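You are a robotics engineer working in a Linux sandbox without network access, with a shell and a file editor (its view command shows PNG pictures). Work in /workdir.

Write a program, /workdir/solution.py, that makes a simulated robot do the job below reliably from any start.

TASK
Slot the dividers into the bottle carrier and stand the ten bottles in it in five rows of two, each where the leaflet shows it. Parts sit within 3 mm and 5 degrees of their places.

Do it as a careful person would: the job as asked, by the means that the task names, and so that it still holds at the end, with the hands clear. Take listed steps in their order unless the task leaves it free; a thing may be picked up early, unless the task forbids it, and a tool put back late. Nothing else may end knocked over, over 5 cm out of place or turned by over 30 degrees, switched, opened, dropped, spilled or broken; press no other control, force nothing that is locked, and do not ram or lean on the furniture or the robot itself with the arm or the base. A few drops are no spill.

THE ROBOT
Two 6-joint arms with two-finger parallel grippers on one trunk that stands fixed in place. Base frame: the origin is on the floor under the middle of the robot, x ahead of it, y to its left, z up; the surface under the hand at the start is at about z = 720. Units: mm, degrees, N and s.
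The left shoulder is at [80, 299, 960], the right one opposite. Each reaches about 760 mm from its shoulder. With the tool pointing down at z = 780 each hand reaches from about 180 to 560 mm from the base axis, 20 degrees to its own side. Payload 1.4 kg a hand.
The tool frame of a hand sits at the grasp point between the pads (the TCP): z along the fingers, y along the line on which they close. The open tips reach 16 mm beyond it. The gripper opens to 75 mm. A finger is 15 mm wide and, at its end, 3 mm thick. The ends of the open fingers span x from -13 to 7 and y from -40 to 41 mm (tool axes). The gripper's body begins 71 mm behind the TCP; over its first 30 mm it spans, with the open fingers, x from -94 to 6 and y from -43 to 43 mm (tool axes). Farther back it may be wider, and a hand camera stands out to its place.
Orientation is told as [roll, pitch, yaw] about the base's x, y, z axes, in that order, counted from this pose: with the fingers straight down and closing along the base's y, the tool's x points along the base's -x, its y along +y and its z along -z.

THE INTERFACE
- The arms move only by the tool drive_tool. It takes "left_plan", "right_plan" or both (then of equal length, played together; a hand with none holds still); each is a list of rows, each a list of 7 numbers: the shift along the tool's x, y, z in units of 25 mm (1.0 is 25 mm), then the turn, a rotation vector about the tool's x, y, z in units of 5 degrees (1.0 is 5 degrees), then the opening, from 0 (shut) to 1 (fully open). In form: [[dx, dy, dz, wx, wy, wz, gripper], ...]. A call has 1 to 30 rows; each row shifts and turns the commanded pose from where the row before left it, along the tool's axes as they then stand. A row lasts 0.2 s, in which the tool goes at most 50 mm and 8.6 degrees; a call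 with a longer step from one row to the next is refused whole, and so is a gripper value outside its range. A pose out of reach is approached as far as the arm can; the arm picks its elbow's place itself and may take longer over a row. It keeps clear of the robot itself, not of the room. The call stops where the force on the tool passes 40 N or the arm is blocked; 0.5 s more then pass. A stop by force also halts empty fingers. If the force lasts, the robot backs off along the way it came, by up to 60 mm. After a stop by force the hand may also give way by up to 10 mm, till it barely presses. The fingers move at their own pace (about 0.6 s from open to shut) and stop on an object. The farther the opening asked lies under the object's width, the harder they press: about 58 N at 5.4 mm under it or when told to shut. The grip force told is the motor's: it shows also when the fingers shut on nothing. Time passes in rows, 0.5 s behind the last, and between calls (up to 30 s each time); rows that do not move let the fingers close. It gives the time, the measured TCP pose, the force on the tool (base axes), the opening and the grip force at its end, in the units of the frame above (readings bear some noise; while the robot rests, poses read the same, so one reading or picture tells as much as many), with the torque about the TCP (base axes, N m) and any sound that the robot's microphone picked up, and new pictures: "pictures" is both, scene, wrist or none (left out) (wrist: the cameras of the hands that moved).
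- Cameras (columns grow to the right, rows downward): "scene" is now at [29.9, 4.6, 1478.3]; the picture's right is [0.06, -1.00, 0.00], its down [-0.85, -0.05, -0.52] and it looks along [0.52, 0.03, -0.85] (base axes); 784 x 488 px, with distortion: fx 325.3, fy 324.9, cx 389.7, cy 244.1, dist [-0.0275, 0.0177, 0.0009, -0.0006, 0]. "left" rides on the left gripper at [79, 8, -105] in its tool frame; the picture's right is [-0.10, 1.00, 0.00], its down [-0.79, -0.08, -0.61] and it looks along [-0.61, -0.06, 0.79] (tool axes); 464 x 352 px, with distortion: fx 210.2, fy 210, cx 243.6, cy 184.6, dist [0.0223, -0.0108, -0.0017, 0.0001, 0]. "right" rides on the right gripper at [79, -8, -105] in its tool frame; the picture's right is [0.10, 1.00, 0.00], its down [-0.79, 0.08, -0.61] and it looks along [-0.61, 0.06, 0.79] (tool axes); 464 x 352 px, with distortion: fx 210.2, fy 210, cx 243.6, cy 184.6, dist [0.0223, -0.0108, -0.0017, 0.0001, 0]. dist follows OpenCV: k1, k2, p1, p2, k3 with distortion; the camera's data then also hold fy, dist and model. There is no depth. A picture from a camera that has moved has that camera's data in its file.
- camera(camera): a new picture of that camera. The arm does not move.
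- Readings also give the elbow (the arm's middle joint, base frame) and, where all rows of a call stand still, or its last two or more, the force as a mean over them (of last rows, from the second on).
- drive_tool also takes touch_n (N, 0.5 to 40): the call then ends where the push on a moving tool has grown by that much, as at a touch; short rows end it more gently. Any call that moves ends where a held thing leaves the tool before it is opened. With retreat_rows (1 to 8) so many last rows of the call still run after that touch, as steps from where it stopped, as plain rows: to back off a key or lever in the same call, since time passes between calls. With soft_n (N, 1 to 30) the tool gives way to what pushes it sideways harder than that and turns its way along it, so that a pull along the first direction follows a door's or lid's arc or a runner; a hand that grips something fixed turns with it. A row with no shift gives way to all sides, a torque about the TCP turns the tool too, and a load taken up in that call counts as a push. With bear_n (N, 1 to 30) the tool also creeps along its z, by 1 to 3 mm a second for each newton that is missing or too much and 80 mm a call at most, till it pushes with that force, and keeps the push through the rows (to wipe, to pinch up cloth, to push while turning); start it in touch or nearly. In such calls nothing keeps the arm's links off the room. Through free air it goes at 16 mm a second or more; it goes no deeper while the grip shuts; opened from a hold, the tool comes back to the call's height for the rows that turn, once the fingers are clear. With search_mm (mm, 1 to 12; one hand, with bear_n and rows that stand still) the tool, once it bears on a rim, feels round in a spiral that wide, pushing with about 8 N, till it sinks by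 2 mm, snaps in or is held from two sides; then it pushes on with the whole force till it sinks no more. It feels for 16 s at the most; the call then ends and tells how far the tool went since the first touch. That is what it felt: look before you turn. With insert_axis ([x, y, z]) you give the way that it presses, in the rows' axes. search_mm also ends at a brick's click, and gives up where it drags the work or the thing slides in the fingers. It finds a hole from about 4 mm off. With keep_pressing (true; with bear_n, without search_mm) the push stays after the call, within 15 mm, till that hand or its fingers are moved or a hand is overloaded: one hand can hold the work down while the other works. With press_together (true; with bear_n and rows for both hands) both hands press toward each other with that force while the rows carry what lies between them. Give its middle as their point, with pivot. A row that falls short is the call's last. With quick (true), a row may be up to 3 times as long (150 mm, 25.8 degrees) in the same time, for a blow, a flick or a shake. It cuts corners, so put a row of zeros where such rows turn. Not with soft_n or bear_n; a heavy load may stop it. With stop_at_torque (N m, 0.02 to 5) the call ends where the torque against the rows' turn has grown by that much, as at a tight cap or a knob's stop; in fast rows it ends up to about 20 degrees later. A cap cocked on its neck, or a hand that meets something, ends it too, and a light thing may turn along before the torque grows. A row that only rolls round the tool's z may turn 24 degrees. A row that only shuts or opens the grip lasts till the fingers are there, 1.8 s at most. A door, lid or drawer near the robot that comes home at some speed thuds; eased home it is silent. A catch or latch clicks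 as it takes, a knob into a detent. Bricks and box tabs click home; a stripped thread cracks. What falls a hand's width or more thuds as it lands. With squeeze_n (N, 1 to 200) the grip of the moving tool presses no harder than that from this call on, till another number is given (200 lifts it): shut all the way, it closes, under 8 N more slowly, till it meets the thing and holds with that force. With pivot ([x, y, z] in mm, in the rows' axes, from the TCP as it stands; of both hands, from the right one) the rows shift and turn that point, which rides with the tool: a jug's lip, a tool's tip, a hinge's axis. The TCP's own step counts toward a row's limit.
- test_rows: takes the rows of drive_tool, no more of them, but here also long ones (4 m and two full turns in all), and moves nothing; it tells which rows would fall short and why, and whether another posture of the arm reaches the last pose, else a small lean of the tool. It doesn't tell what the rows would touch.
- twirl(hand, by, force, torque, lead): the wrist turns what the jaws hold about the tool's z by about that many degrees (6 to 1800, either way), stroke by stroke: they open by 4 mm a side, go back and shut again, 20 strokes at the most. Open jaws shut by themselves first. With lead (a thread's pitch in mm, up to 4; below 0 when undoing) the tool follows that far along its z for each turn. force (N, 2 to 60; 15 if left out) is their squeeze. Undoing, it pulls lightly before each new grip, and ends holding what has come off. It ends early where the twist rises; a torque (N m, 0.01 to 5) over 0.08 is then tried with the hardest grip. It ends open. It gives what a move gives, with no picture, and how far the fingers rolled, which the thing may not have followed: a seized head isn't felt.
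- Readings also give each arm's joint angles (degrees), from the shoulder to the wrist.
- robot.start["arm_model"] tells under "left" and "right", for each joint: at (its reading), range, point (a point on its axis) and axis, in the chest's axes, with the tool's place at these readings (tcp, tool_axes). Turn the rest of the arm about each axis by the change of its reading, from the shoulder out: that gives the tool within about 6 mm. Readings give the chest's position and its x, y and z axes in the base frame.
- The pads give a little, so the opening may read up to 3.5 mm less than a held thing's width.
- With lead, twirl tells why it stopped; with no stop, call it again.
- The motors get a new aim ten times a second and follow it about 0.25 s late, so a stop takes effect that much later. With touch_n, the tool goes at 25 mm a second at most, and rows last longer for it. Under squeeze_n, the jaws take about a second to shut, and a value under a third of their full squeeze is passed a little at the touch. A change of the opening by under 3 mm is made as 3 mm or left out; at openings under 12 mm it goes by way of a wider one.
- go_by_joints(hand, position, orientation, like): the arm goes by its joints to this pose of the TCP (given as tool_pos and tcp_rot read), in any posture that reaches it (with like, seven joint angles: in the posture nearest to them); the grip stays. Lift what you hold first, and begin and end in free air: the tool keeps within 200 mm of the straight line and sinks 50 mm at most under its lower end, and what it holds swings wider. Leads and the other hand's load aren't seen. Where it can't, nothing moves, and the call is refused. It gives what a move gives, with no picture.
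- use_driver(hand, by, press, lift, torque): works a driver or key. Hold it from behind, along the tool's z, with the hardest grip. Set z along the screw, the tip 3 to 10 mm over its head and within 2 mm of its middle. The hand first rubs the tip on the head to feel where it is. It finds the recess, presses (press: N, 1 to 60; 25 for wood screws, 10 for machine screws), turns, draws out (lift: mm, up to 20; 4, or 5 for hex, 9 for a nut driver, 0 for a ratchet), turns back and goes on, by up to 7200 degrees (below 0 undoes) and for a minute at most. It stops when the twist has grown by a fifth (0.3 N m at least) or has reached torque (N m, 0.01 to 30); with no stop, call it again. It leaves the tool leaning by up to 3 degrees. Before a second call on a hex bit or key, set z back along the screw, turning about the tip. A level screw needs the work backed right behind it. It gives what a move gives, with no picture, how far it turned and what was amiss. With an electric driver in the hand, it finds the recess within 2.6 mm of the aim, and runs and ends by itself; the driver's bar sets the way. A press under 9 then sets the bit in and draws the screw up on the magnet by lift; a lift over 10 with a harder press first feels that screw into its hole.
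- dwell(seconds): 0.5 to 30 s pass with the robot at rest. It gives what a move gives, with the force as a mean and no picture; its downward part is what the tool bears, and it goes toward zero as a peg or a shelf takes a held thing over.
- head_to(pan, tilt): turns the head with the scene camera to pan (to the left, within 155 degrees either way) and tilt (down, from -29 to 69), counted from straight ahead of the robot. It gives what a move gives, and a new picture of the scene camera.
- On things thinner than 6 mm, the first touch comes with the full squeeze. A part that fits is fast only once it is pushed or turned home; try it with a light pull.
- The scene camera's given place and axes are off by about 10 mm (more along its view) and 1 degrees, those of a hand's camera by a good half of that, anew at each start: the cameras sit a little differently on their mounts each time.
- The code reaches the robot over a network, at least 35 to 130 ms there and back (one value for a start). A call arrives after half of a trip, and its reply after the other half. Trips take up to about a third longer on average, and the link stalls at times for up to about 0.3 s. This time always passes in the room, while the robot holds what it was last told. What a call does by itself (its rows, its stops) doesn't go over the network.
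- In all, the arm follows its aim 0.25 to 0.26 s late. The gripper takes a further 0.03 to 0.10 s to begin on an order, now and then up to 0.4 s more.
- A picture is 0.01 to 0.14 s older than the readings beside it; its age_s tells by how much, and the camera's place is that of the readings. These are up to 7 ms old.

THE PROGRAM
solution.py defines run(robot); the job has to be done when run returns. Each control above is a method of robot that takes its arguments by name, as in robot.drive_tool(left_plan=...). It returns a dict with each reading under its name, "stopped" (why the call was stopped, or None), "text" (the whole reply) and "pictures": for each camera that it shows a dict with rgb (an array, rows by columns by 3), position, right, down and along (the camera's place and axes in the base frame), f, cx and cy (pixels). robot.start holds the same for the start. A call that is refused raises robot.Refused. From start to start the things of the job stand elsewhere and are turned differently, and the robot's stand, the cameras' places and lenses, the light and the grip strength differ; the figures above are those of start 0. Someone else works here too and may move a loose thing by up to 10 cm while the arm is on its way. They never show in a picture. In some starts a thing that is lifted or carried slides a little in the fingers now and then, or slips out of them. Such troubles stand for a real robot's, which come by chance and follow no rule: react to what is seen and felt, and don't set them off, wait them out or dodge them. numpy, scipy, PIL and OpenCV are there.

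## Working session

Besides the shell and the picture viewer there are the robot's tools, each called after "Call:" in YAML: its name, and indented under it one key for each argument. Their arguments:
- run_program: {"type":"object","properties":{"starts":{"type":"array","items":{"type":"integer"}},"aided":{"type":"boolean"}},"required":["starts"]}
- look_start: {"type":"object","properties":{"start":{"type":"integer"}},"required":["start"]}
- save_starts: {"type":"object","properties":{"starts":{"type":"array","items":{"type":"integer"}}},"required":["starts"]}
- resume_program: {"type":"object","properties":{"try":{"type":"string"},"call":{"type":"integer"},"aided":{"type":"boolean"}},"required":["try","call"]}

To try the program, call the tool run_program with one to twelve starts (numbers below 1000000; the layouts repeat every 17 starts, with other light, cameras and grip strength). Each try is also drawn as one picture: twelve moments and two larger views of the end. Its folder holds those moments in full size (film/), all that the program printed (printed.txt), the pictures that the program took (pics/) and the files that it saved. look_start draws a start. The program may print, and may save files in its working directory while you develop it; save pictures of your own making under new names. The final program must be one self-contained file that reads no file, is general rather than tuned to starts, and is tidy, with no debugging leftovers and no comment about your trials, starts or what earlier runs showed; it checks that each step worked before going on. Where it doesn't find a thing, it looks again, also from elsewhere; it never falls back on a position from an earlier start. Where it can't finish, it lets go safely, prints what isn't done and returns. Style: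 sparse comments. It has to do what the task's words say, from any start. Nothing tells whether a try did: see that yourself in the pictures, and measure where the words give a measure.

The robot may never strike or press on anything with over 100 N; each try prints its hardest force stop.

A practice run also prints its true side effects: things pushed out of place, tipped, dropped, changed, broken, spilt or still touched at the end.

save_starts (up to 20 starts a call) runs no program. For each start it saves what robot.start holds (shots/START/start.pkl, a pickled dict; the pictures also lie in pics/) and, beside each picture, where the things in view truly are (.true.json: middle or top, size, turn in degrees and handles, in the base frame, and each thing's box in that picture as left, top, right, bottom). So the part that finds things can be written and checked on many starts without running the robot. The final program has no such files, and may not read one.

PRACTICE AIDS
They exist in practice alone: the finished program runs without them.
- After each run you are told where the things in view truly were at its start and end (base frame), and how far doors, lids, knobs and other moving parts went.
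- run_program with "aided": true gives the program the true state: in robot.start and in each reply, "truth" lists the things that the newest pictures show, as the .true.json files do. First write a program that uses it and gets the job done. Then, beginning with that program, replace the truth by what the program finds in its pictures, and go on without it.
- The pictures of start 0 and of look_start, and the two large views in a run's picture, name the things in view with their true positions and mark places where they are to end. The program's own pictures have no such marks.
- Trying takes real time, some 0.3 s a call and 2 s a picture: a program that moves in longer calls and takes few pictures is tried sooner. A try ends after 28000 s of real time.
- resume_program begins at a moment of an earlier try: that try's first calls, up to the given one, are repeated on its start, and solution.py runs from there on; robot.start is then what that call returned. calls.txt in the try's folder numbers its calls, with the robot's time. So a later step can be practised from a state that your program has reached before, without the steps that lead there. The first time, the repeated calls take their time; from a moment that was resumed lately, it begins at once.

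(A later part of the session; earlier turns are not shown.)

```bash
cd /workdir; cat build.sh; wc -l src/*.py; cat src/i_job.py
```

```text
#!/bin/bash
cd /workdir
if [ "$1" = final ]; then cat src/[a-y]_*.py | grep -v '#dbg$' > solution.py; else cat src/*.py > solution.py; fi
python -c "import ast;ast.parse(open('/workdir/solution.py').read())" && wc -l solution.py
n=$(ls runs | tail -1 | cut -c1-3); cp solution.py dev/prog/$(printf %03d $((10#$n+1))).py
   111 src/a_geo.py
   201 src/b_models.py
   416 src/c_vision.py
   185 src/d_arm.py
   183 src/e_move.py
   201 src/f_watch.py
   151 src/g_plan.py
   224 src/h_hand.py
   206 src/i_job.py
    69 src/z_dbg.py
  1947 total


# ---------------------------------------------------------------- the job

Step = namedtuple("Step", "name things place")
TRIES = 8


class Job(Handler):
    def __init__(self, robot):
        super().__init__(robot)
        self.steps = [Step(n + " divider", self.dividers, slot) for n, slot in zip(("first", "second", "third", "fourth"), SLOTS)]
        self.steps += [Step(b.name + " bottle", [b], CELLS[b.name]) for b in self.bottles]
        self.tries, self.done = Counter(), set()

    def offset(self, thing, place):
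        """How far the thing is from a place in the carrier, in mm, a degree of lean counting 0.7."""
        T = inv(self.carrier.pose @ place) @ thing.pose
        x, y, z = apply(T, thing.shape.middle) - thing.shape.middle
        return max(np.hypot(x, y), 0.75 * z, 0.7 * np.arccos(min(T[2, 2], 1)) / DEG)

    def error(self, step):
        return min((self.offset(t, step.place) for t in step.things if t.known and t.parent not in self.arms), default=np.inf)

    def missing(self, things):
        for thing in things:
            thing.sure = thing.known
        return Trouble("the %s is missing" % things[0].name)

    def take(self, thing, plan, target):
        if plan.merit < -20:
            raise Trouble("there is no grip for the %s" % thing.name)
        self.make_way(plan, thing.pose, target)
        self.pick(thing, plan)

    def set_aside(self, thing, near, least=-10):
        """Stands a bottle on a free spot. One that cannot be stood up as it lies is laid down another way round."""
        spots = self.spots(thing, near)
        plan, place = self.relay(thing, spots, self.carrier.pose @ CELLS[thing.name], least)
        if spots and not plan and not upright(thing.pose):
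            plan, place = self.relay(thing, self.beds(thing, spots), spots[0], least)
        if plan:
            self.take(thing, plan, place)
            self.stand(plan.arm, lambda: place)
        return bool(plan)

    def rescue(self, thing):
        """Sets aside a toppled or stray bottle or, where it cannot be gripped, one of its neighbours."""
        around = [b for b in self.bottles if b.known and b is not thing and norm(b.middle - thing.middle) < 140]
        around.sort(key=lambda b: norm(b.middle - thing.middle))
        for bottle, least in [(thing, 4), (thing, -8)] + [(b, -5) for b in around] + [(thing, -20)]:
            if self.set_aside(bottle, bottle.middle, least):
                return
        raise Trouble("there is no grip for the %s" % thing.name)

    def clear_grip(self, thing, target):
        """Sets aside the bottles that stand in the way of the best grip."""
        bottles = [b for b in self.bottles if b.known and not b.parent and b is not thing]
        plan = self.plan(thing, thing.pose, target, bottles)
        for bottle in bottles:
            sweep = pose(p=box((0,), (0,), (0, 30, 60))) @ thing.pose @ plan.pick
            skin = hand_skin(round(self.opening(thing.shape, thing.pose)))
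            if plan.merit > -20 and self.clearance(sweep, skin, bottle.solids(), 0).min() < 16:
                self.set_aside(bottle, bottle.at)

    def fetch_divider(self, step):
        """Takes a loose divider or, where its hand cannot reach the slot, one from an earlier slot."""
        target, known = self.carrier.pose @ step.place, [d for d in self.dividers if d.known]
        seats = {d: slot for d in known for slot in SLOTS if slot is not step.place and self.offset(d, slot) < 8}
        loose = [d for d in known if d not in seats]
        if not loose:
            raise self.missing(self.dividers)
        thing = min(loose, key=lambda d: norm(d.at - target[:3, 3]))
        if self.plan(thing, thing.pose, target, self.bottles).merit < GOOD and not self.inside(thing.pose):
            earlier = [d for d in seats if seats[d][1, 3] > step.place[1, 3]]
            thing = max([thing] + earlier, key=lambda d: self.plan(d, d.pose, target, self.bottles).merit)
        self.clear_grip(thing, target)
        self.take(thing, self.plan(thing, thing.pose, target), target)

    def fetch_bottle(self, thing, target):
        if not thing.known:
            raise self.missing([thing])
        plan = self.plan(thing, thing.pose, target)
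        if plan.merit < GOOD:
            self.set_aside(thing, target[:3, 3], plan.merit + 4)
            plan = self.plan(thing, thing.pose, target)
        if plan.merit < 0:
            self.clear_grip(thing, target)
            plan = self.plan(thing, thing.pose, target)
        self.take(thing, plan, target)

    def do(self, step):
        def place():
            return self.carrier.pose @ step.place

        if not self.holder():
            if step.things is self.dividers:
                self.fetch_divider(step)
            else:
                self.fetch_bottle(step.things[0], place())
        arm = self.holder()
        if arm.held not in step.things or self.plan_held(arm, place()).merit < -20:
            self.put_down(arm)
        elif step.things is self.dividers:
            self.slot_in(arm, place)
        else:
            self.stand(arm, place)

    def holder(self):
        return next((arm for arm in self.arms if arm.held), None)

    def put_down(self, arm, anywhere=False):
        """Frees the hand of a thing that cannot go to its place as it is held."""
        thing = arm.held
        spots = self.spots(thing, thing.at)
        if thing.shape.round:
            options = [(self.stand, spots), (self.stand, self.beds(thing, spots))]
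        elif anywhere:
            options = [(self.stand, [spot @ turned for spot in spots for turned in spin(np.array([-45, 0, 45]))])]
        else:
            options = [(self.slot_in, [self.carrier.pose @ s.place for s in self.steps[:len(SLOTS)] if self.error(s) > 20])]
        for put, places in options:
            merits = [self.plan_held(arm, T).merit for T in places]
            if max(merits, default=-99) > -20:
                place = places[np.argmax(merits)]
                return put(arm, lambda: place)
        raise Trouble("there is no place for the %s" % thing.name)

    def draw_back(self, arm):
        """Gets a hand clear after a step has failed."""
        thing = arm.held
        if thing and arm.width < thing.shape.width / 6:
            self.detach(arm)
            thing.loosen((8, 8, 0 if thing.parent else 3, 0, 0, 0))
            thing.sure = False
        if arm.opening == 0 and not arm.held:
            self.grip(arm, arm.width + 11)
        skin = apply(arm.held.local, arm.held.shape.skin) if arm.held else hand_skin(round(arm.width))
        lifts = pose(p=box((0,), (0,), range(0, 130, 10))) @ arm.pose
        self.glide(arm, lifts[(self.clearance(lifts, skin, self.obstacles(arm)) > 12).argmax()], learn=False)

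    def attempt(self, action, *arguments):
        """Runs an action. If it fails, gets the hands clear and finds out how things stand."""
        try:
            action(*arguments)
        except (Trouble, self.robot.Refused) as trouble:
            log('TROUBLE', trouble) #dbg
            for arm in self.arms:
                with suppress(Trouble):
                    self.draw_back(arm)
            self.take_stock()

    def stray(self):
        """A bottle that has toppled or stands in a wrong cell."""
        for bottle in self.bottles:
            if bottle.known and not self.holder() and self.tries[bottle] < TRIES:
                if not upright(bottle.pose) or self.inside(bottle.pose) and self.offset(bottle, CELLS[bottle.name]) > 20:
                    return bottle
        return None

    def next_step(self):
        """The first step that is not done. One that was done once is judged less strictly."""
        for step in self.steps:
            if self.error(step) < (2.6 if step.name in self.done else min(1.7 + 0.2 * self.tries[step.name], 2.6)):
                self.done.add(step.name)
            elif self.tries[step.name] < TRIES:
                return step
        return None

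    def work(self):
        while step := self.next_step():
            bottle = self.stray()
            self.tries[bottle or step.name] += 1
            log('STEP', 'rescue ' + bottle.name if bottle else step.name, self.tries[bottle or step.name], self.error(step)) #dbg
            if bottle:
                self.attempt(self.rescue, bottle)
            else:
                self.attempt(self.do, step)
            if not self.next_step():
                self.take_stock()

    def finish(self):
        """Empties the hands, takes them clear and tells what is not done."""
        for _ in range(3):
            if arm := self.holder():
                self.attempt(self.put_down, arm, True)
        if arm := self.holder():
            self.attempt(self.sink, arm, apply(arm.held.pose, arm.held.shape.skin)[:, 2].min() - TABLE)
        if arm := self.holder():
            self.attempt(self.release, arm)
        self.spread_out(0)
        for step in self.steps:
            if self.error(step) > 3:
                print("Not done: the %s is not in its place." % step.name)
        for s in self.steps: log('FINAL', s.name, *rel(self, min(s.things, key=lambda t: self.offset(t, s.place)), s.place)[:4]) #dbg


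def rel(job, thing, place): #dbg
    T = inv(job.carrier.pose @ place) @ thing.pose #dbg
    return apply(T, thing.shape.middle) - thing.shape.middle, np.arccos(min(T[2, 2], 1)) / DEG, 'true', true(job, thing, job.carrier, place), 'carrier', job.carrier.at[:2], turn_of(job.carrier.pose[:3, :3])[2] #dbg
def run(robot):
    job = Job(robot)
    job.survey()
    if job.carrier.known:
        job.work()
    job.finish()
```

```bash
cd /workdir; cat src/h_hand.py; cat src/z_dbg.py
```

```text
# ---------------------------------------------------------------- handling

class Handler(Planner):
    """Picks things up and puts them down under the cameras' watch."""

    def steer(self, arm, aim, tolerance, rounds, landing=False):
        """Corrects the tool by sight until it, or the foot of its load, lies as at the pose aim().

        With landing, the error is judged as it will be once the shoulder has lowered the load.
        Gives the error that is left, as a multiple of the tolerance."""
        urge = np.zeros(6)
        for left in range(rounds, -1, -1):
            point = arm.held.local[:3, 3] if arm.held else np.zeros(3)
            goal, here = aim(), apply(arm.pose, point)
            error = np.r_[apply(goal, point) - here, turn_of(goal[:3, :3] @ arm.pose[:3, :3].T)]
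            J = arm.chain.jacobian(arm.joints, here)[1]
            across = unit(goal[:3, 1] * (1, 1, 0))
            W = np.kron(np.eye(2), [np.cross(across, UP), across, UP]) / np.array(tolerance)[:, None]
            if landing:
                W[:, 2] -= W @ J[:, 1] / J[2, 1]
            miss = W @ error
            if landing:
                W[2, 2] = 1 / tolerance[2]
                miss[2] = (error[2] + tolerance[2] + 1) / tolerance[2]
            log('   steer', miss * tolerance) #dbg
            if abs(miss).max() < 1 or not left:
                return abs(miss).max()
            urge = self.nudge(arm, W @ J, miss, urge)
            if arm.held:
                self.check_hold(arm)
            else:
                self.look([arm])

    def expect(self, thing):
        thing.sure = (self.look()[thing] or 0) >= SEEN
        if not thing.sure:
            raise Trouble("the %s is not where it should be" % thing.name)

    def pick(self, thing, plan):
        arm, shape = plan.arm, thing.shape
        widest = 2 * shape.radius if shape.round and not upright(thing.pose) else shape.width
        log('PICK', thing.name, thing.at, arm.name, 'merit', plan.merit, 'at', plan.pick[:3, 3], 'tilt', np.arccos(-plan.pick[2, 2]) / DEG) #dbg
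        above = shift(z=apply(thing.pose, shape.skin)[:, 2].max() + 30 - (thing.pose @ plan.pick)[2, 3])
        goal = above @ thing.pose @ plan.pick
        self.bad_grips.append((arm, thing.pose @ plan.pick))
        self.travel(arm, goal, self.opening(shape, thing.pose))
        self.expect(thing)
        if distance(above @ thing.pose @ plan.pick, goal) > 30:
            raise Trouble("the %s has moved" % thing.name)
        self.steer(arm, lambda: above @ thing.pose @ plan.pick, (8, (arm.opening - widest) / 4, 12, 4, 4, 4), 2)
        self.glide(arm, thing.pose @ plan.pick)
        self.look([arm])
        if self.steer(arm, lambda: thing.pose @ plan.pick, (2.5, 2, 3, 1.5, 2.5, 5 if shape.round else 1.5), 5) > 2:
            raise Trouble("the hand does not get to the %s" % thing.name)
        self.grip(arm, 0)
        log('  gripped', arm.width, shape.width, DBG['last'][arm.name + '_gripper_force']) #dbg
        if not max(shape.width - 6, 0.8) < arm.width < widest + 2:
            raise Trouble("the grip missed the %s" % thing.name)
        self.bad_grips.clear()
        self.attach(thing, arm)
        self.glide(arm, shift(z=self.rise(thing.pose)) @ arm.pose, learn=False)
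        self.check_hold(arm)

    def attach(self, thing, arm):
        """The pads centre the thing and square it up; its other errors stay."""
        T = inv(arm.pose) @ thing.pose
        pinch = apply(inv(T), (0, 0, 0)) * ((0, 0, 1) if thing.shape.round else (1, 0, 1))
        axis = T[:3, 2 if thing.shape.round else 1]
        square = unit(axis * ((1, 0, 1) if thing.shape.round else (0, 1, 0)))
        R = turn(np.cross(axis, square) / DEG) @ T[:3, :3]
        arm.held = thing
        thing.put(arm.pose @ pose(R, apply(T, pinch) * (1, 0, 1) - R @ pinch), arm, (1, 0.6, 1, 0.4, 0.6, 0.4), arm.pose)

    def detach(self, arm):
        """The thing settles: a bottle on its foot, a divider down its grooves."""
        thing, T, arm.held = arm.held, arm.held.pose, None
        parent, level = (self.carrier, TABLE + FLOOR) if self.inside(T) else (None, TABLE)
        seats = self.carrier.pose @ np.array([slot @ S for slot in SLOTS for S in spin(DIVIDER.spins)])
        seat = seats[distance(seats, T).argmin()]
        if thing.shape.round and upright(T):
            thing.put(shift(*T[:2, 3], level), parent, (1.5, 1.5, 0.2, 0.05, 0.05, 0))
        elif not thing.shape.round and upright(T) and (abs(inv(seat) @ T)[:3, 3] < (12, 5, 20)).all():
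            thing.put(seat, parent, (0.6, 0.5, 3, 0.5, 0.5, 0.3))
        else:
            thing.put(T, parent, (4, 4, 4, 3, 3, 3))

    def check_hold(self, arm):
        """Measures anew how the thing lies in the fingers, since it may have slid or turned there."""
        thing = arm.held
        before = thing.local #dbg
        if arm.width < thing.shape.width / 6:
            raise Trouble("the %s has left the hand" % thing.name)
        R, give = thing.local[:3, :3].T, 0.5 if thing.shape.round else 1.5
        root = np.zeros((6, 4))
        root[:3, :2], root[:3, 2] = give * R[:, ::2], 2.5 * thing.pose[2, :3]
        root[:, 3] = np.r_[R @ np.cross((0, 1, 0), thing.local[:3, 3]) * DEG, R[:, 1]]
        self.belief.loosen(thing.slot, root)
        qualities = self.look()
        if qualities[self.carrier] is not None and qualities[self.carrier] < SEEN and self.inside(thing.pose):
            raise Trouble("the carrier is not where it was")
        if (quality := qualities[thing]) is None:
            log('  hold out of sight') #dbg
            return
        if quality < 0.6:
            turned = arm.pose @ pose(turn(box((0,), range(-42, 43, 6), (0,)))) @ thing.local
            poses = [shift(z=z) @ T for T in turned for z in (0, -10)]
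            quality = self.belief.choose(thing, self.views, poses, (4, 4, 4, 2, 2, 1), max(quality + 0.04, SEEN), arm) or quality
        log('  hold', quality, 'slid', (inv(before) @ thing.local)[:3, 3], turn_of((inv(before) @ thing.local)[:3, :3]), 'w', arm.width, bias(self, arm)) #dbg
        if quality < SEEN:
            raise Trouble("the %s is not seen in the hand" % thing.name)

    def release(self, arm):
        """Lets go of the held thing and draws the hand off."""
        thing = arm.held
        self.detach(arm)
        self.relax(arm)
        self.grip(arm, arm.width + 11)
        self.glide(arm, shift(z=apply(thing.pose, thing.shape.skin)[:, 2].max() + 32 - arm.pose[2, 3]) @ arm.pose)
        self.expect(thing)

    def carry(self, arm, place):
        """Brings the held thing over the pose place(). Gives the tool's pose as a function of the thing's height."""
        thing = arm.held

        def aim(z):
            return shift(z=z) @ place() @ plan.put @ inv(plan.pick) @ inv(thing.local)

        for _ in range(3):
            plan = self.plan_held(arm, place())
            if plan.merit < -20:
                raise Trouble("the %s cannot be brought to its place" % thing.name)
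            if self.inside(place()):
                self.watch(plan, thing, place())
            else:
                self.make_way(plan, thing.pose, place())
            goal = aim(self.rise(place()))
            self.travel(arm, goal)
            self.check_hold(arm)
            if distance(aim(self.rise(place())), goal) < 20:
                return aim
        raise Trouble("the place of the %s keeps moving" % thing.name)

    def stand(self, arm, place):
        """Sets the held thing down at the pose place()."""
        thing, aim = arm.held, self.carry(arm, place)
        log('STAND', thing.name) #dbg
        if self.inside(place()):
            for height, lower in ((self.rise(place()), 42), (42, 6)):
                if self.steer(arm, lambda: aim(height), (2.2, 2.2, 8, 1.2, 1.2, 5), 5) > 1.8:
                    raise Trouble("the %s does not get over its cell" % thing.name)
                self.lower(arm, aim, lower)
            self.steer(arm, lambda: aim(0), (0.8, 0.8, 3.5, 1.2, 1.2, 6), 8, landing=True)
            self.land(arm, aim)
        else:
            self.bad_spots.append(apply(place(), thing.shape.middle))
            self.lower(arm, aim, 8)
            self.steer(arm, lambda: aim(0), (8, 8, 6, 2, 2, 8), 3, landing=True)
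            self.land(arm, aim)
            self.bad_spots.pop()
        self.release(arm)
        log('STOOD', thing.name, *rel(self, thing, inv(self.carrier.pose) @ place())[:4]) #dbg

    def lower(self, arm, aim, height):
        self.glide(arm, aim(height), 7, learn=False)
        self.check_hold(arm)
        if arm.pose[2, 3] > aim(height + 12)[2, 3] or not upright(aim(height) @ inv(arm.pose)):
            raise Trouble("the %s is caught on something" % arm.held.name)

    def sink(self, arm, depth):
        """Lowers the tool by the shoulder alone, the one move that keeps to its line. The soft wrist yields to a touch."""
        shoulder, rate = np.eye(6)[1], -arm.chain.jacobian(arm.joints)[1][2, 1]
        goal = arm.q + max(depth, 0) / rate * shoulder
        for push in (1.3, 1.6, 1.9):
            lead = arm.lead(push * shoulder)
            self.drive(arm, [(arm.q + goal) / 2 + lead] + 3 * [goal + lead] + [goal + arm.lead(0)])
            if (goal - arm.q)[1] * rate < 1.5:
                break

    def land(self, arm, aim):
        self.sink(arm, arm.pose[2, 3] - aim(0)[2, 3])
        log('   land', 'left', ((arm.pose - aim(0)) @ arm.held.local)[:3, 3]) #dbg
        if arm.pose[2, 3] - aim(0)[2, 3] > 7:
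            raise Trouble("the %s does not go down" % arm.held.name)

    def rock(self, arm):
        """Sways the wrist, so that a divider that bears on the rim finds its grooves."""
        sway = np.linalg.solve(arm.chain.jacobian(arm.joints)[1][(0, 1, 5), 3:], np.r_[arm.pose[:2, 1], 0])
        sway = np.r_[0, 0, 0, sway / abs(sway).max()]
        self.drive(arm, [arm.command + k * sway for k in (1, 1.8, 2.4, 0, -1, -1.8, -2.4, -3, 1, 2, 2.8, 3.4, 0)])

    def slot_in(self, arm, place):
        """Lowers the held divider down its grooves to the pose place()."""
        thing, aim, mouth = arm.held, self.carry(arm, place), WALL - FLOOR
        slot = inv(self.carrier.pose) @ place() #dbg
        log('SLOT', slot[1, 3]) #dbg

        def entered():
            return arm.pose[2, 3] < aim(mouth - 4)[2, 3]

        for _ in range(4):
            self.glide(arm, aim(mouth + 7), 5)
            self.check_hold(arm)
            self.steer(arm, lambda: aim(mouth), (1.2, 0.7, 4, 1.5, 1.2, 0.6), 7, landing=True)
            self.sink(arm, arm.pose[2, 3] - aim(mouth - 12)[2, 3])
            log('  sunk', entered(), *rel(self, thing, slot)[:2]) #dbg
            if not entered():
                self.rock(arm)
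            self.check_hold(arm)
            log('  entered', *rel(self, thing, slot)) #dbg
            if entered() and upright(thing.pose):
                break
        else:
            raise Trouble("the divider does not enter its grooves")
        low = np.clip(TABLE + 10 - apply(aim(0), hand_skin(5))[:, 2].min(), 0, SLIDE)
        for push in (3, 10, 20):
            self.glide(arm, aim(low - push), 5, learn=False)
            self.check_hold(arm)
            log('  down', *rel(self, thing, slot)) #dbg
            if thing.at[2] < TABLE + FLOOR + low + 1.5:
                break
        self.release(arm)
        log('SLOTTED', *rel(self, thing, slot)) #dbg


import sys, time, pickle, os
np.set_printoptions(precision=2, suppress=True, linewidth=250, legacy='1.25')
DBG = dict(t=0, n=0, shot=0, out=None, calls=[], truth={}, t0=time.time(), pic=None)
def log(*a):
    print('%5.1f' % DBG['t'], *[round(float(x), 2) if isinstance(x, (float, np.floating)) else x for x in a], file=DBG['out'], flush=True)
def shoot(job):
    DBG['shot'] += 1
    log('  shot', DBG['shot'], 'call', DBG['n'])
    if DBG['pic']: DBG['pic'](job, DBG['shot'])
def true(job, thing, parent, place):
    L = [t for k in ('scene', 'left', 'right') for t in DBG['truth'].get(k, [])]
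    c = [t for t in L if t['name'] == 'bottle carrier']
    m = [t for t in L if thing.name in t['name'] and 'tray' not in t['name'] and (thing.shape.round or c and norm(t['centre'] - thing.middle - c[0]['centre'] + job.carrier.middle) < 24)]
    if not c or not m: return None
    C = pose(turn([0, 0, c[0]['yaw'] + 90]), [*c[0]['centre'][:2], 720]) if parent else np.eye(4)
    if parent and abs(turn_of(job.carrier.pose[:3, :3])[2] - c[0]['yaw'] - 90) < .6: C[:3, :3] = job.carrier.pose[:3, :3]
    return str(apply(inv(C @ place), m[0]['centre']) - UP * thing.shape.height / 2) + ' tilt %s abs %s' % (m[0]['tilt'], thing.middle - m[0]['centre'])
def bias(job, arm):
    t = arm.held; L = [x for k in ('scene', 'left', 'right') for x in DBG['truth'].get(k, [])]
    c = [x for x in L if x['name'] == 'bottle carrier']; m = [x for x in L if t.name in x['name']]
    if not (c and m and t.shape.round and job.inside(t.pose)): return ''
    C = pose(turn([0, 0, c[0]['yaw'] + 90]), [*c[0]['centre'][:2], 720])
    e = apply(inv(job.carrier.pose), t.middle) - apply(inv(C), m[0]['centre']); y = unit((job.carrier.pose[:3, :3].T @ arm.pose[:3, 1]) * (1, 1, 0))
    return 'BIAS %s %d %.1f %.1f %.1f' % (t.name, t.at[2] - 730, e @ np.cross(y, UP), e @ y, e[2])
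class Spy:
    def __init__(s, robot):
        s.r, s.start, s.Refused = robot, robot.start, robot.Refused
        s.keep('start', {}, robot.start)
    def keep(s, name, k, r):
        c = dict(r); c['pictures'] = {}
        for n, p in r.get('pictures', {}).items():
            c['pictures'][n] = dict(p, rgb=cv2.imencode('.png', np.asarray(p['rgb']), [cv2.IMWRITE_PNG_COMPRESSION, 1])[1] if name == 'start' else None)
        DBG['calls'].append((name, k, c))
    def drop(s, k):
        n = DBG.pop('drop'); (key, rows), = k.items(); rows = [list(r) for r in rows[:n]]
        for r in rows[-2:]: r[6] = 1
        s.r.drive_tool(**{key: rows})
        return dict(s.r.drive_tool(**{key: [[0] * 7]}), stopped='EMULATED drop in row %d' % n)
    def __getattr__(s, name):
        def f(**k):
            DBG['n'] += 1
            try: r = s.drop(k) if DBG.get('drop') and name == 'drive_tool' else getattr(s.r, name)(**k)
            except s.Refused as e:
                log('REFUSED', name, e); DBG['calls'].append((name, k, str(e))); raise
            DBG['t'] = r.get('time_s', DBG['t']); s.keep(name, k, r)
            if 'time_s' in r: DBG['last'] = r
            if 'truth' in r and r.get('pictures'): DBG['truth'][list(r['pictures'])[0]] = r['truth']
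            ex = {a: b for a, b in r.items() if a not in s.start and 'mean' not in a and a != 'taken' and 'allow' not in a}
            if r.get('stopped') or ex: log('REPLY', name, r.get('stopped'), ex)
            return r
        return f
DROPS = 0.5
_travel = Mover.travel
def travel(self, arm, goal, opening=0):
    t = arm.held
    if t and t.shape.round and t.name not in DBG:
        rng = np.random.default_rng(int(DBG['t'] * 10)); DBG[t.name] = 1
        if rng.random() < DROPS: DBG['drop'] = int(rng.integers(5, 9))
    _travel(self, arm, goal, opening)
Mover.travel = travel
_run = run
def run(robot):
    DBG['out'] = open('out.txt', 'w')
    try: _run(Spy(robot))
    finally:
        log('END real', time.time() - DBG['t0'], 'cpu', time.process_time())
        pickle.dump(DBG['calls'], open('calls.pkl', 'wb'))
```

```bash
cd /workdir; cat src/g_plan.py; cat src/e_move.py
```

```text
# ---------------------------------------------------------------- planning

Plan = namedtuple("Plan", "merit arm pick put")
GOOD = 10
SLIDE = 20  # a divider may be let go this far above its seat


class Planner(Watcher):
    """Chooses hands, grips, spots to set things aside on, and viewpoints."""

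    def __init__(self, robot):
        super().__init__(robot)
        self.bad_grips, self.bad_spots = [], []

    def inside(self, T):
        return (abs(apply(inv(self.carrier.pose), T[:3, 3])[:2]) < (70, 160)).all()

    def rise(self, T):
        """How far a thing has to be above that pose to be clear of its surroundings."""
        if not upright(T):
            return 90
        if not self.inside(T):
            return 40
        at_end = abs(apply(inv(self.carrier.pose), T[:3, 3])[1]) > 105
        return max(TABLE + (HANDLE if at_end else FLOOR + DIVIDER.height) + 14 - T[2, 3], 40)

    def opening(self, shape, T):
        return min(shape.width + (12 if self.inside(T) else 30), OPEN) if upright(T) else OPEN

    def merits(self, arm, shape, grips, T, opening, solids, roll=0):
        """For each grip on a thing at T: its best merit, and the tool's pose in the thing's frame for it."""
        grips = spin(shape.spins)[:, None] @ grips
        poses = T @ grips
        merit = np.full(poses.shape[:2], -199.0)
        outward = unit((T[:3, 3] - arm.chain.points[0]) * (1, 1, 0))
        ok = (poses[..., :3, 1] @ np.cross(UP, outward) > -0.5) & (poses[..., 2, 2] < -0.1)
        if ok.any():
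            q, reach = arm.solve(np.array([shift(z=z) @ poses[ok] for z in (0, self.rise(T), 205)]))
            possible = reach[:2].min(0) > -4
            ok[ok], q, reach, high = possible, q[:, possible], reach[:2, possible].min(0), reach[2, possible] > 0
        if ok.any():
            room = self.clearance(poses[ok], hand_skin(round(opening)), solids, TABLE + (12 if upright(T) else -4))
            merit[ok] = (np.minimum(room, 20) + 3 * np.minimum(room - 8, 0) - 0.03 * abs(q[0, :, 5] - roll)
                         + 0.3 * np.minimum(reach, 20) + 4 * np.minimum(reach, 0) - 3 * ~high * (not self.inside(T)))
        return merit.max(0), grips[merit.argmax(0), np.arange(grips.shape[1])]

    def plan(self, thing, source, target, ignore=()):
        """The best hand and grip to take a thing from one pose to another."""
        shape, plans = thing.shape, []
        grips = shape.grips if upright(source) else shape.all_grips
        for arm in self.arms:
            solids = self.obstacles(arm, [thing, *ignore])
            first, picks = self.merits(arm, shape, grips, source, self.opening(shape, source), solids)
            second, puts = self.merits(arm, shape, grips, target, shape.width + 8, solids)
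            merit = np.minimum(first, second) + 0.2 * np.maximum(first, second)
            lever = (grips[:, :3, 3] - shape.middle) @ source[:2, :3].T
            merit -= 0.12 * norm(lever, axis=1) + 4 * upright(source) * grips[:, 0, 2] ** 2
            merit -= 9 * sum(distance(source @ picks, T) < 70 for hand, T in self.bad_grips if hand is arm)
            i = merit.argmax()
            plans.append(Plan(merit[i], arm, picks[i], puts[i]))
        return max(plans, key=lambda plan: plan.merit)

    def plan_held(self, arm, target):
        """The best way to put the held thing at a pose, as it really lies in the fingers."""
        shape, grip = arm.held.shape, inv(arm.held.local)
        target = target if shape.round else shift(z=SLIDE) @ target
        roll = np.clip(arm.joints[5], -60, 60) * (grip[2, 0] > 0)
        merit, put = self.merits(arm, shape, grip[None], target, shape.width + 8, self.obstacles(arm), roll)
        return Plan(merit[0], arm, grip, put[0])

    def spots(self, thing, near):
        """Free places on the bare table, near and safe ones first, that are not in the way of a divider's handling."""
        spots = GROUND[self.room >= 50]
        solids = np.vstack([t.solids() for t in self.things if t.known and t is not thing])
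        spots = spots[heights(solids, spots + 40 * UP).max(1).min(0) > 55]
        loose = [d.pose for d in self.dividers if d.known and not d.parent]
        for T in loose + [self.carrier.pose @ slot for slot in SLOTS if loose]:
            spots = spots[(abs(apply(inv(T), spots)[:, :2]) > (240, 90)).any(1)]
        for other in self.bottles:
            if other.known and other is not thing and not upright(other.pose):
                spots = spots[norm(spots - other.middle, axis=1) > 170]
        for bad in self.bad_spots:
            spots = spots[norm((spots - bad)[:, :2], axis=1) > 35]
        chosen = []
        for spot in spots[np.argsort(norm(spots - near, axis=1) + 3 * self.risk(spots))]:
            if all(norm(spot - other) > 45 for other in chosen):
                chosen.append(spot)
        return [pose(p=spot) for spot in chosen[:14]]

    def beds(self, thing, spots):
        """The ways in which a bottle can lie on those spots."""
        lying = shift(z=thing.shape.radius) @ spin(np.arange(0, 360, 30)) @ pose(turn([0, 90, 0])) @ pose(p=-thing.shape.middle)
        solids = np.vstack([t.solids() for t in self.things if t.known and t is not thing])
        beds = [T for spot in spots for T in spot @ lying if self.clearance(T, thing.shape.skin, solids, 0) > 20]
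        spines = [apply(T, np.outer((0, 0.5, 1.5, 2), thing.shape.middle)) for T in beds]
        return [T for T, p in zip(beds, spines) if self.room[norm(GROUND - p[:, None], axis=2).argmin(1)].min() >= 30]

    def relay(self, thing, places, goal, least):
        """The plan and place for the best stop on a thing's way to its goal, if any has that much merit."""
        best = None, None
        for place in places:
            plan = self.plan(thing, thing.pose, place)
            if plan.merit > least:
                merit = min(plan.merit, self.plan(thing, place, goal).merit)
                log('  spot', place[:3, 3], plan.merit, merit) #dbg
                if merit > least:
                    least, best = merit + 1, (plan, place)
                if merit > 18:
                    break
        return best

    def work_room(self, plan, source, target):
        """Joint angles of the working arm along a plan, and a test whether the idle arm is clear of them."""
        work = np.array([shift(z=z) @ T for T in (source @ plan.pick, target @ plan.put) for z in (0, 110)])
        q, idle = plan.arm.solve(work)[0], self.other(plan.arm)
        busy = plan.arm.balls(np.vstack([q, np.linspace(q[1], q[3], 8)] + [plan.arm.joints] * bool(plan.arm.held)))
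        return q, lambda joints, margin: gap(idle.balls(joints), busy).min() > margin + self.shyness

    def make_way(self, plan, source, target):
        """Moves the idle hand off if it is in the way."""
        idle = self.other(plan.arm)
        if not self.work_room(plan, source, target)[1](idle.joints, 22):
            self.lookout(idle, 0)

    def watch(self, plan, thing, target):
        """Puts the idle hand where it is clear of the work and sees the target across the other's line of sight."""
        arm, skin = self.other(plan.arm), hand_skin(round(OPEN))
        q, clear = self.work_room(plan, thing.pose, target)
        focus, options = target[:3, 3] + 90 * UP, [arm.pose]
        for far, yaw, dip in product(range(220, 600, 40), range(10, 90, 15), (30, 42, 54)):
            T = tool((0, 0, 0), -arm.side * yaw, 68 - dip)
            sight = turn([0, 0, -arm.side * yaw]) @ turn([0, dip, 0])[:, 0]
            options.append(pose(p=focus - far * sight - (T @ arm.camera.local)[:3, 3]) @ T)
        options = np.array(options)
        eyes = (options @ arm.camera.local)[:, :3, 3]
        joints, reach = arm.solve(options)
        across = unit((focus - eyes) * (1, 1, 0)) @ (target @ plan.put)[:3, 1]
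        screens = np.vstack([self.obstacles(arm, [thing]), plan.arm.solids(q[2])])
        marks = apply(target, thing.shape.skin)
        seen = np.array([1.05 - hidden(screens, eye, marks, 0).mean() for eye in eyes])
        score = seen * (0.1 + across ** 2) / norm(focus - eyes, axis=1) * (reach > 0)
        score[0] *= 1.4 * clear(arm.joints, 22)
        for i in np.argsort(-score)[:np.count_nonzero(score)]:
            if not i:
                return
            if clear(joints[i], 32) and self.clearance(options[i], skin, self.obstacles(arm)) > 40:
                log('  observer', arm.name, eyes[i], 'across', across[i], 'seen', seen[i]) #dbg
                return self.travel(arm, options[i], OPEN)
        self.lookout(arm, 0)


# ---------------------------------------------------------------- moving

class Trouble(Exception):
    """A step did not go as planned."""


class Mover:
    """Drives the arms along clear paths, allowing for the friction of their joints."""

    def __init__(self, robot):
        self.robot, self.reply, self.belief = robot, robot.start, Belief()
        self.arms = self.belief.arms = [Arm(self.belief, name, robot.start) for name in ("left", "right")]
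        self.things, self.shyness = self.belief.things, 0
        self.brink = np.zeros((0, 3))

    def other(self, arm):
        return self.arms[arm is self.arms[0]]

    def note(self, reply):
        self.reply = reply
        for arm in self.arms:
            arm.read(reply)

    def drive(self, arm, commands):
        """Sends joint commands as rows of tool steps."""
        steps = [arm.command]
        for q in commands:
            a, b = arm.chain.forward(np.array([steps[-1], q]))[0]
            steps += list(np.linspace(steps[-1], q, int(distance(a, b) / 47) + 2)[1:])
        poses = arm.chain.forward(np.array(steps))[0]
        moves = inv(poses[:-1]) @ poses[1:]
        rows = np.c_[moves[:, :3, 3] / 25, turn_of(moves[:, :3, :3]) / 5, np.full(len(moves), arm.opening / OPEN)]
        arm.command = steps[-1]
        for i in range(0, len(rows), 30):
            self.note(self.robot.drive_tool(**{arm.name + "_plan": rows[i:i + 30].tolist()}))
            if problem := self.reply["stopped"] or "out of reach" * ("out of reach" in self.reply["text"]):
                self.shyness = min(self.shyness + 15 * ("other arm" in self.reply["text"]), 60)
                self.take_over(arm)
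                raise Trouble(problem)

    def take_over(self, arm):
        """At the start and after a stop the commanded pose is unknown, so it is set to where the arm stands."""
        position, orientation, joints = (self.reply[arm.name + key] for key in ("_tool_pos", "_tcp_rot", "_joint angles"))
        arm.command, arm.command_known = arm.q, False
        with suppress(self.robot.Refused):
            self.note(self.robot.go_by_joints(hand=arm.name, position=position, orientation=orientation, like=joints))
            arm.command_known = True

    def relax(self, arm):
        self.drive(arm, [arm.q + arm.lead(0)])

    def grip(self, arm, opening):
        arm.opening = min(opening, OPEN)
        self.drive(arm, [arm.command])

    def follow(self, arm, legs, learn=True):
        """Runs through legs, each given as true joint angles along it and a pace in mm a row."""
        path = [arm.joints]
        for knots, pace in legs:
            knots = np.vstack([path[-1], knots])
            poses = arm.chain.forward(knots)[0]
            along = np.r_[0, np.cumsum(distance(poses[:-1], poses[1:]) + 1e-6)]
            t = np.linspace(0, 1, int(along[-1] / pace) + 3)[1:]
            at = along[-1] * (t - 0.6 * np.sin(2 * np.pi * t) / (2 * np.pi))
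            path += list(np.array([np.interp(at, along, k) for k in knots.T]).T)
        path = np.array(path) - arm.slack(np.array(path))
        way, turned, commands = np.zeros(6), path[0], []
        for i in range(1, len(path)):
            ahead = path[min(i + 1, len(path) - 1)]
            way = np.where(abs(ahead - turned) > 0.15, np.sign(ahead - turned), way)
            turned = np.clip(turned, ahead - 0.15, ahead + 0.15)
            commands.append(path[i] + arm.lead(way, path[i]))
        self.drive(arm, commands + [commands[-1], path[-1] + arm.lead(0, path[-1])])
        short = (path[-1] - arm.q) * way
        log('   follow', arm.name, len(commands), arm.held and arm.held.name, 'short', short, 'way', way.astype(int), 'err', (arm.chain.forward(arm.q)[0] - arm.chain.forward(path[-1])[0])[:3, 3]) #dbg
        if learn:
            short = 0.08 * np.clip(short, -0.6, 0.6) * (abs(path[-1] - path[max(len(path) - 7, 0)]) > 0.8)
            arm.friction = np.clip(arm.friction + short, FRICTION - 0.4, FRICTION + 0.8)
            arm.bias = np.clip(arm.bias + short * way, -MOST_BIAS, MOST_BIAS)

    def glide(self, arm, goal, pace=8, learn=True):
        """Moves the tool straight to a pose."""
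        start = arm.pose
        t = np.linspace(0, 1, 7)[1:, None]
        q, reach = arm.solve(pose(start[:3, :3] @ turn(t * turn_of(start[:3, :3].T @ goal[:3, :3])),
                                  start[:3, 3] + t * (goal - start)[:3, 3]))
        if reach.max() < -4:
            raise Trouble("out of reach")
        self.follow(arm, [(q[reach >= -4], pace)], learn)

    def obstacles(self, arm, ignore=()):
        return np.vstack([t.solids() for t in self.things if t.known and t is not arm.held and t not in ignore] +
                         [np.zeros((0, 14, 4))])

    def clearance(self, poses, skin, solids, floor=TABLE + 12):
        """Least distance from the solids and from the table of a skin at each pose."""
        points = apply(poses.reshape(-1, 4, 4), skin)
        gaps = []
        for part in np.array_split(points, len(points) // 10 + 1):
            flat = part.reshape(-1, 3)
            bounds = box(*zip(flat.min(0), flat.max(0)))
            near = solids[heights(solids, bounds).min(2).max(1) < 60]
            gap = heights(near, flat).max(1).min(0, initial=60)
            gaps.append(np.minimum(gap, flat[:, 2] - floor).reshape(len(part), -1).min(1))
        return np.concatenate(gaps).reshape(poses.shape[:-2])

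    def risk(self, points):
        """By how much points lie nearer to the table's edge than is safe for a thing that may fall."""
        return (points[..., :2] @ self.brink[:, :2].T + self.brink[:, 2] + 130).max(-1, initial=0)

    def travel(self, arm, goal, opening=0):
        """Moves the tool to a pose by way of two points chosen to keep it clear and its load over the table."""
        end, reach = arm.solve(goal)
        if reach < -4:
            raise Trouble("out of reach")
        arm.opening = opening
        skin, load = hand_skin(round(max(arm.width, opening))), arm.load()
        if arm.held:
            skin = np.vstack([skin, apply(arm.held.local, arm.held.shape.skin)])
        other = self.other(arm)
        solids, balls = np.vstack([self.obstacles(arm), other.solids()]), other.balls(other.joints)

        def clearances(q):
            poses = arm.chain.forward(q)[0]
            return poses, np.minimum(self.clearance(poses, skin, solids), gap(arm.balls(q), balls) + 10 - self.shyness)

        def cost(a, b):
            count = int(distance(*arm.chain.forward(np.array([a, b]))[0]) / 20) + 2
            poses, free = clearances(np.linspace(a, b, count))
            wanted = np.minimum((room - 3 + 0.15 * distance(poses[:, None], ends)).min(1), 35)
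            lack = max(0, (wanted - free).max())
            track = apply(poses, [load])[:, 0, :2]
            risk = self.risk((track[1:] + track[:-1]) / 2) * bool(arm.held)
            DBG['lack'] = round(lack), round(risk.max()) #dbg
            return 40 * lack + 0.3 * lack ** 3 + norm(np.diff(track, axis=0), axis=1) @ (risk / 35) ** 2

        def ways_out(T, q):
            back = unit((arm.chain.points[0] - T[:3, 3]) * (1, 1, 0))
            offsets = box((0, 70, 150) + (-70,) * int(T[0, 3] < 480), (0, -70, 70), (0, 50, 110, 170, 240))[1:]
            vias, reach = arm.solve(pose(p=offsets @ np.array([back, np.cross(UP, back), UP])) @ T)
            vias = np.vstack([q, vias[reach > 0]])
            poses = arm.chain.forward(vias)[0]
            return vias, poses, distance(poses, T) + [cost(q, via) for via in vias] + 40 * (np.arange(len(vias)) > 0)

        ends, room = clearances(np.array([arm.joints, end]))
        (outs, out_poses, out_costs), (ins, in_poses, in_costs) = ways_out(arm.pose, arm.joints), ways_out(goal, end)
        least = out_costs[:, None] + in_costs + distance(out_poses[:, None], in_poses)
        best = np.inf, 0, 0
        for i, j in zip(*np.unravel_index(np.argsort(least, None)[:400], least.shape)):
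            if least[i, j] < best[0]:
                best = min(best, (least[i, j] + cost(outs[i], ins[j]), i, j))
        _, i, j = best
        log('  travel', arm.name, 'room', room, 'via', out_poses[i][:3, 3], in_poses[j][:3, 3], goal[:3, 3], 'lack', [(cost(*ab), DBG['lack'])[1] for ab in ((arm.joints, outs[i]), (outs[i], ins[j]), (ins[j], end))]) #dbg
        self.follow(arm, [(outs[i], 22)] * bool(i) + [(np.linspace(outs[i], ins[j], 8), 29)] + [(end, 20)] * bool(j))
        if not arm.command_known:
            self.take_over(arm)

    def nudge(self, arm, jacobian, error, urge):
        """A small correction by those joints that can make it most surely. Gives the urge for the next one."""
        best = np.inf, None
        for chosen in list(product((0, 1), repeat=6))[1:]:
            A = jacobian * chosen
            step = np.linalg.solve(A.T @ A + 0.03 * np.eye(6), A.T @ error)
            cost = ((A @ step - error) ** 2).sum() + ((A * COARSENESS) ** 2).sum() + 0.03 * (step @ step + sum(chosen))
            if cost < best[0]:
                best = cost, step
        step, before = best[1], arm.q
        way = np.sign(step.round(2))
        urge = urge * (urge * way >= 0)
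        self.drive(arm, [before + step + arm.lead(k * (way + urge * abs(way))) for k in (1.2, 0.9, 0.9, 0)])
        log('    nudge', step, 'got', arm.q - before, 'urge', urge, 'bias', arm.bias) #dbg
        moved = arm.q - before
        creep = np.clip(moved, -0.6, 0.6) * (way == 0) * (abs(moved) > 0.12)
        arm.bias = np.clip(arm.bias - creep * (0, 0.2, 0.5, 0.2, 0, 0), -MOST_BIAS, MOST_BIAS)
        return urge + 0.25 * way * (moved * way < 0.4 * abs(step))


def distance(a, b):
    """The longer of the shift and the turn between poses, a degree counting as much as in a row's limit."""
    angle = np.arccos(np.clip(((a[..., :3, :3] * b[..., :3, :3]).sum((-1, -2)) - 1) / 2, -1, 1)) / DEG
    return np.maximum(norm(a[..., :3, 3] - b[..., :3, 3], axis=-1), 5.8 * angle)
```

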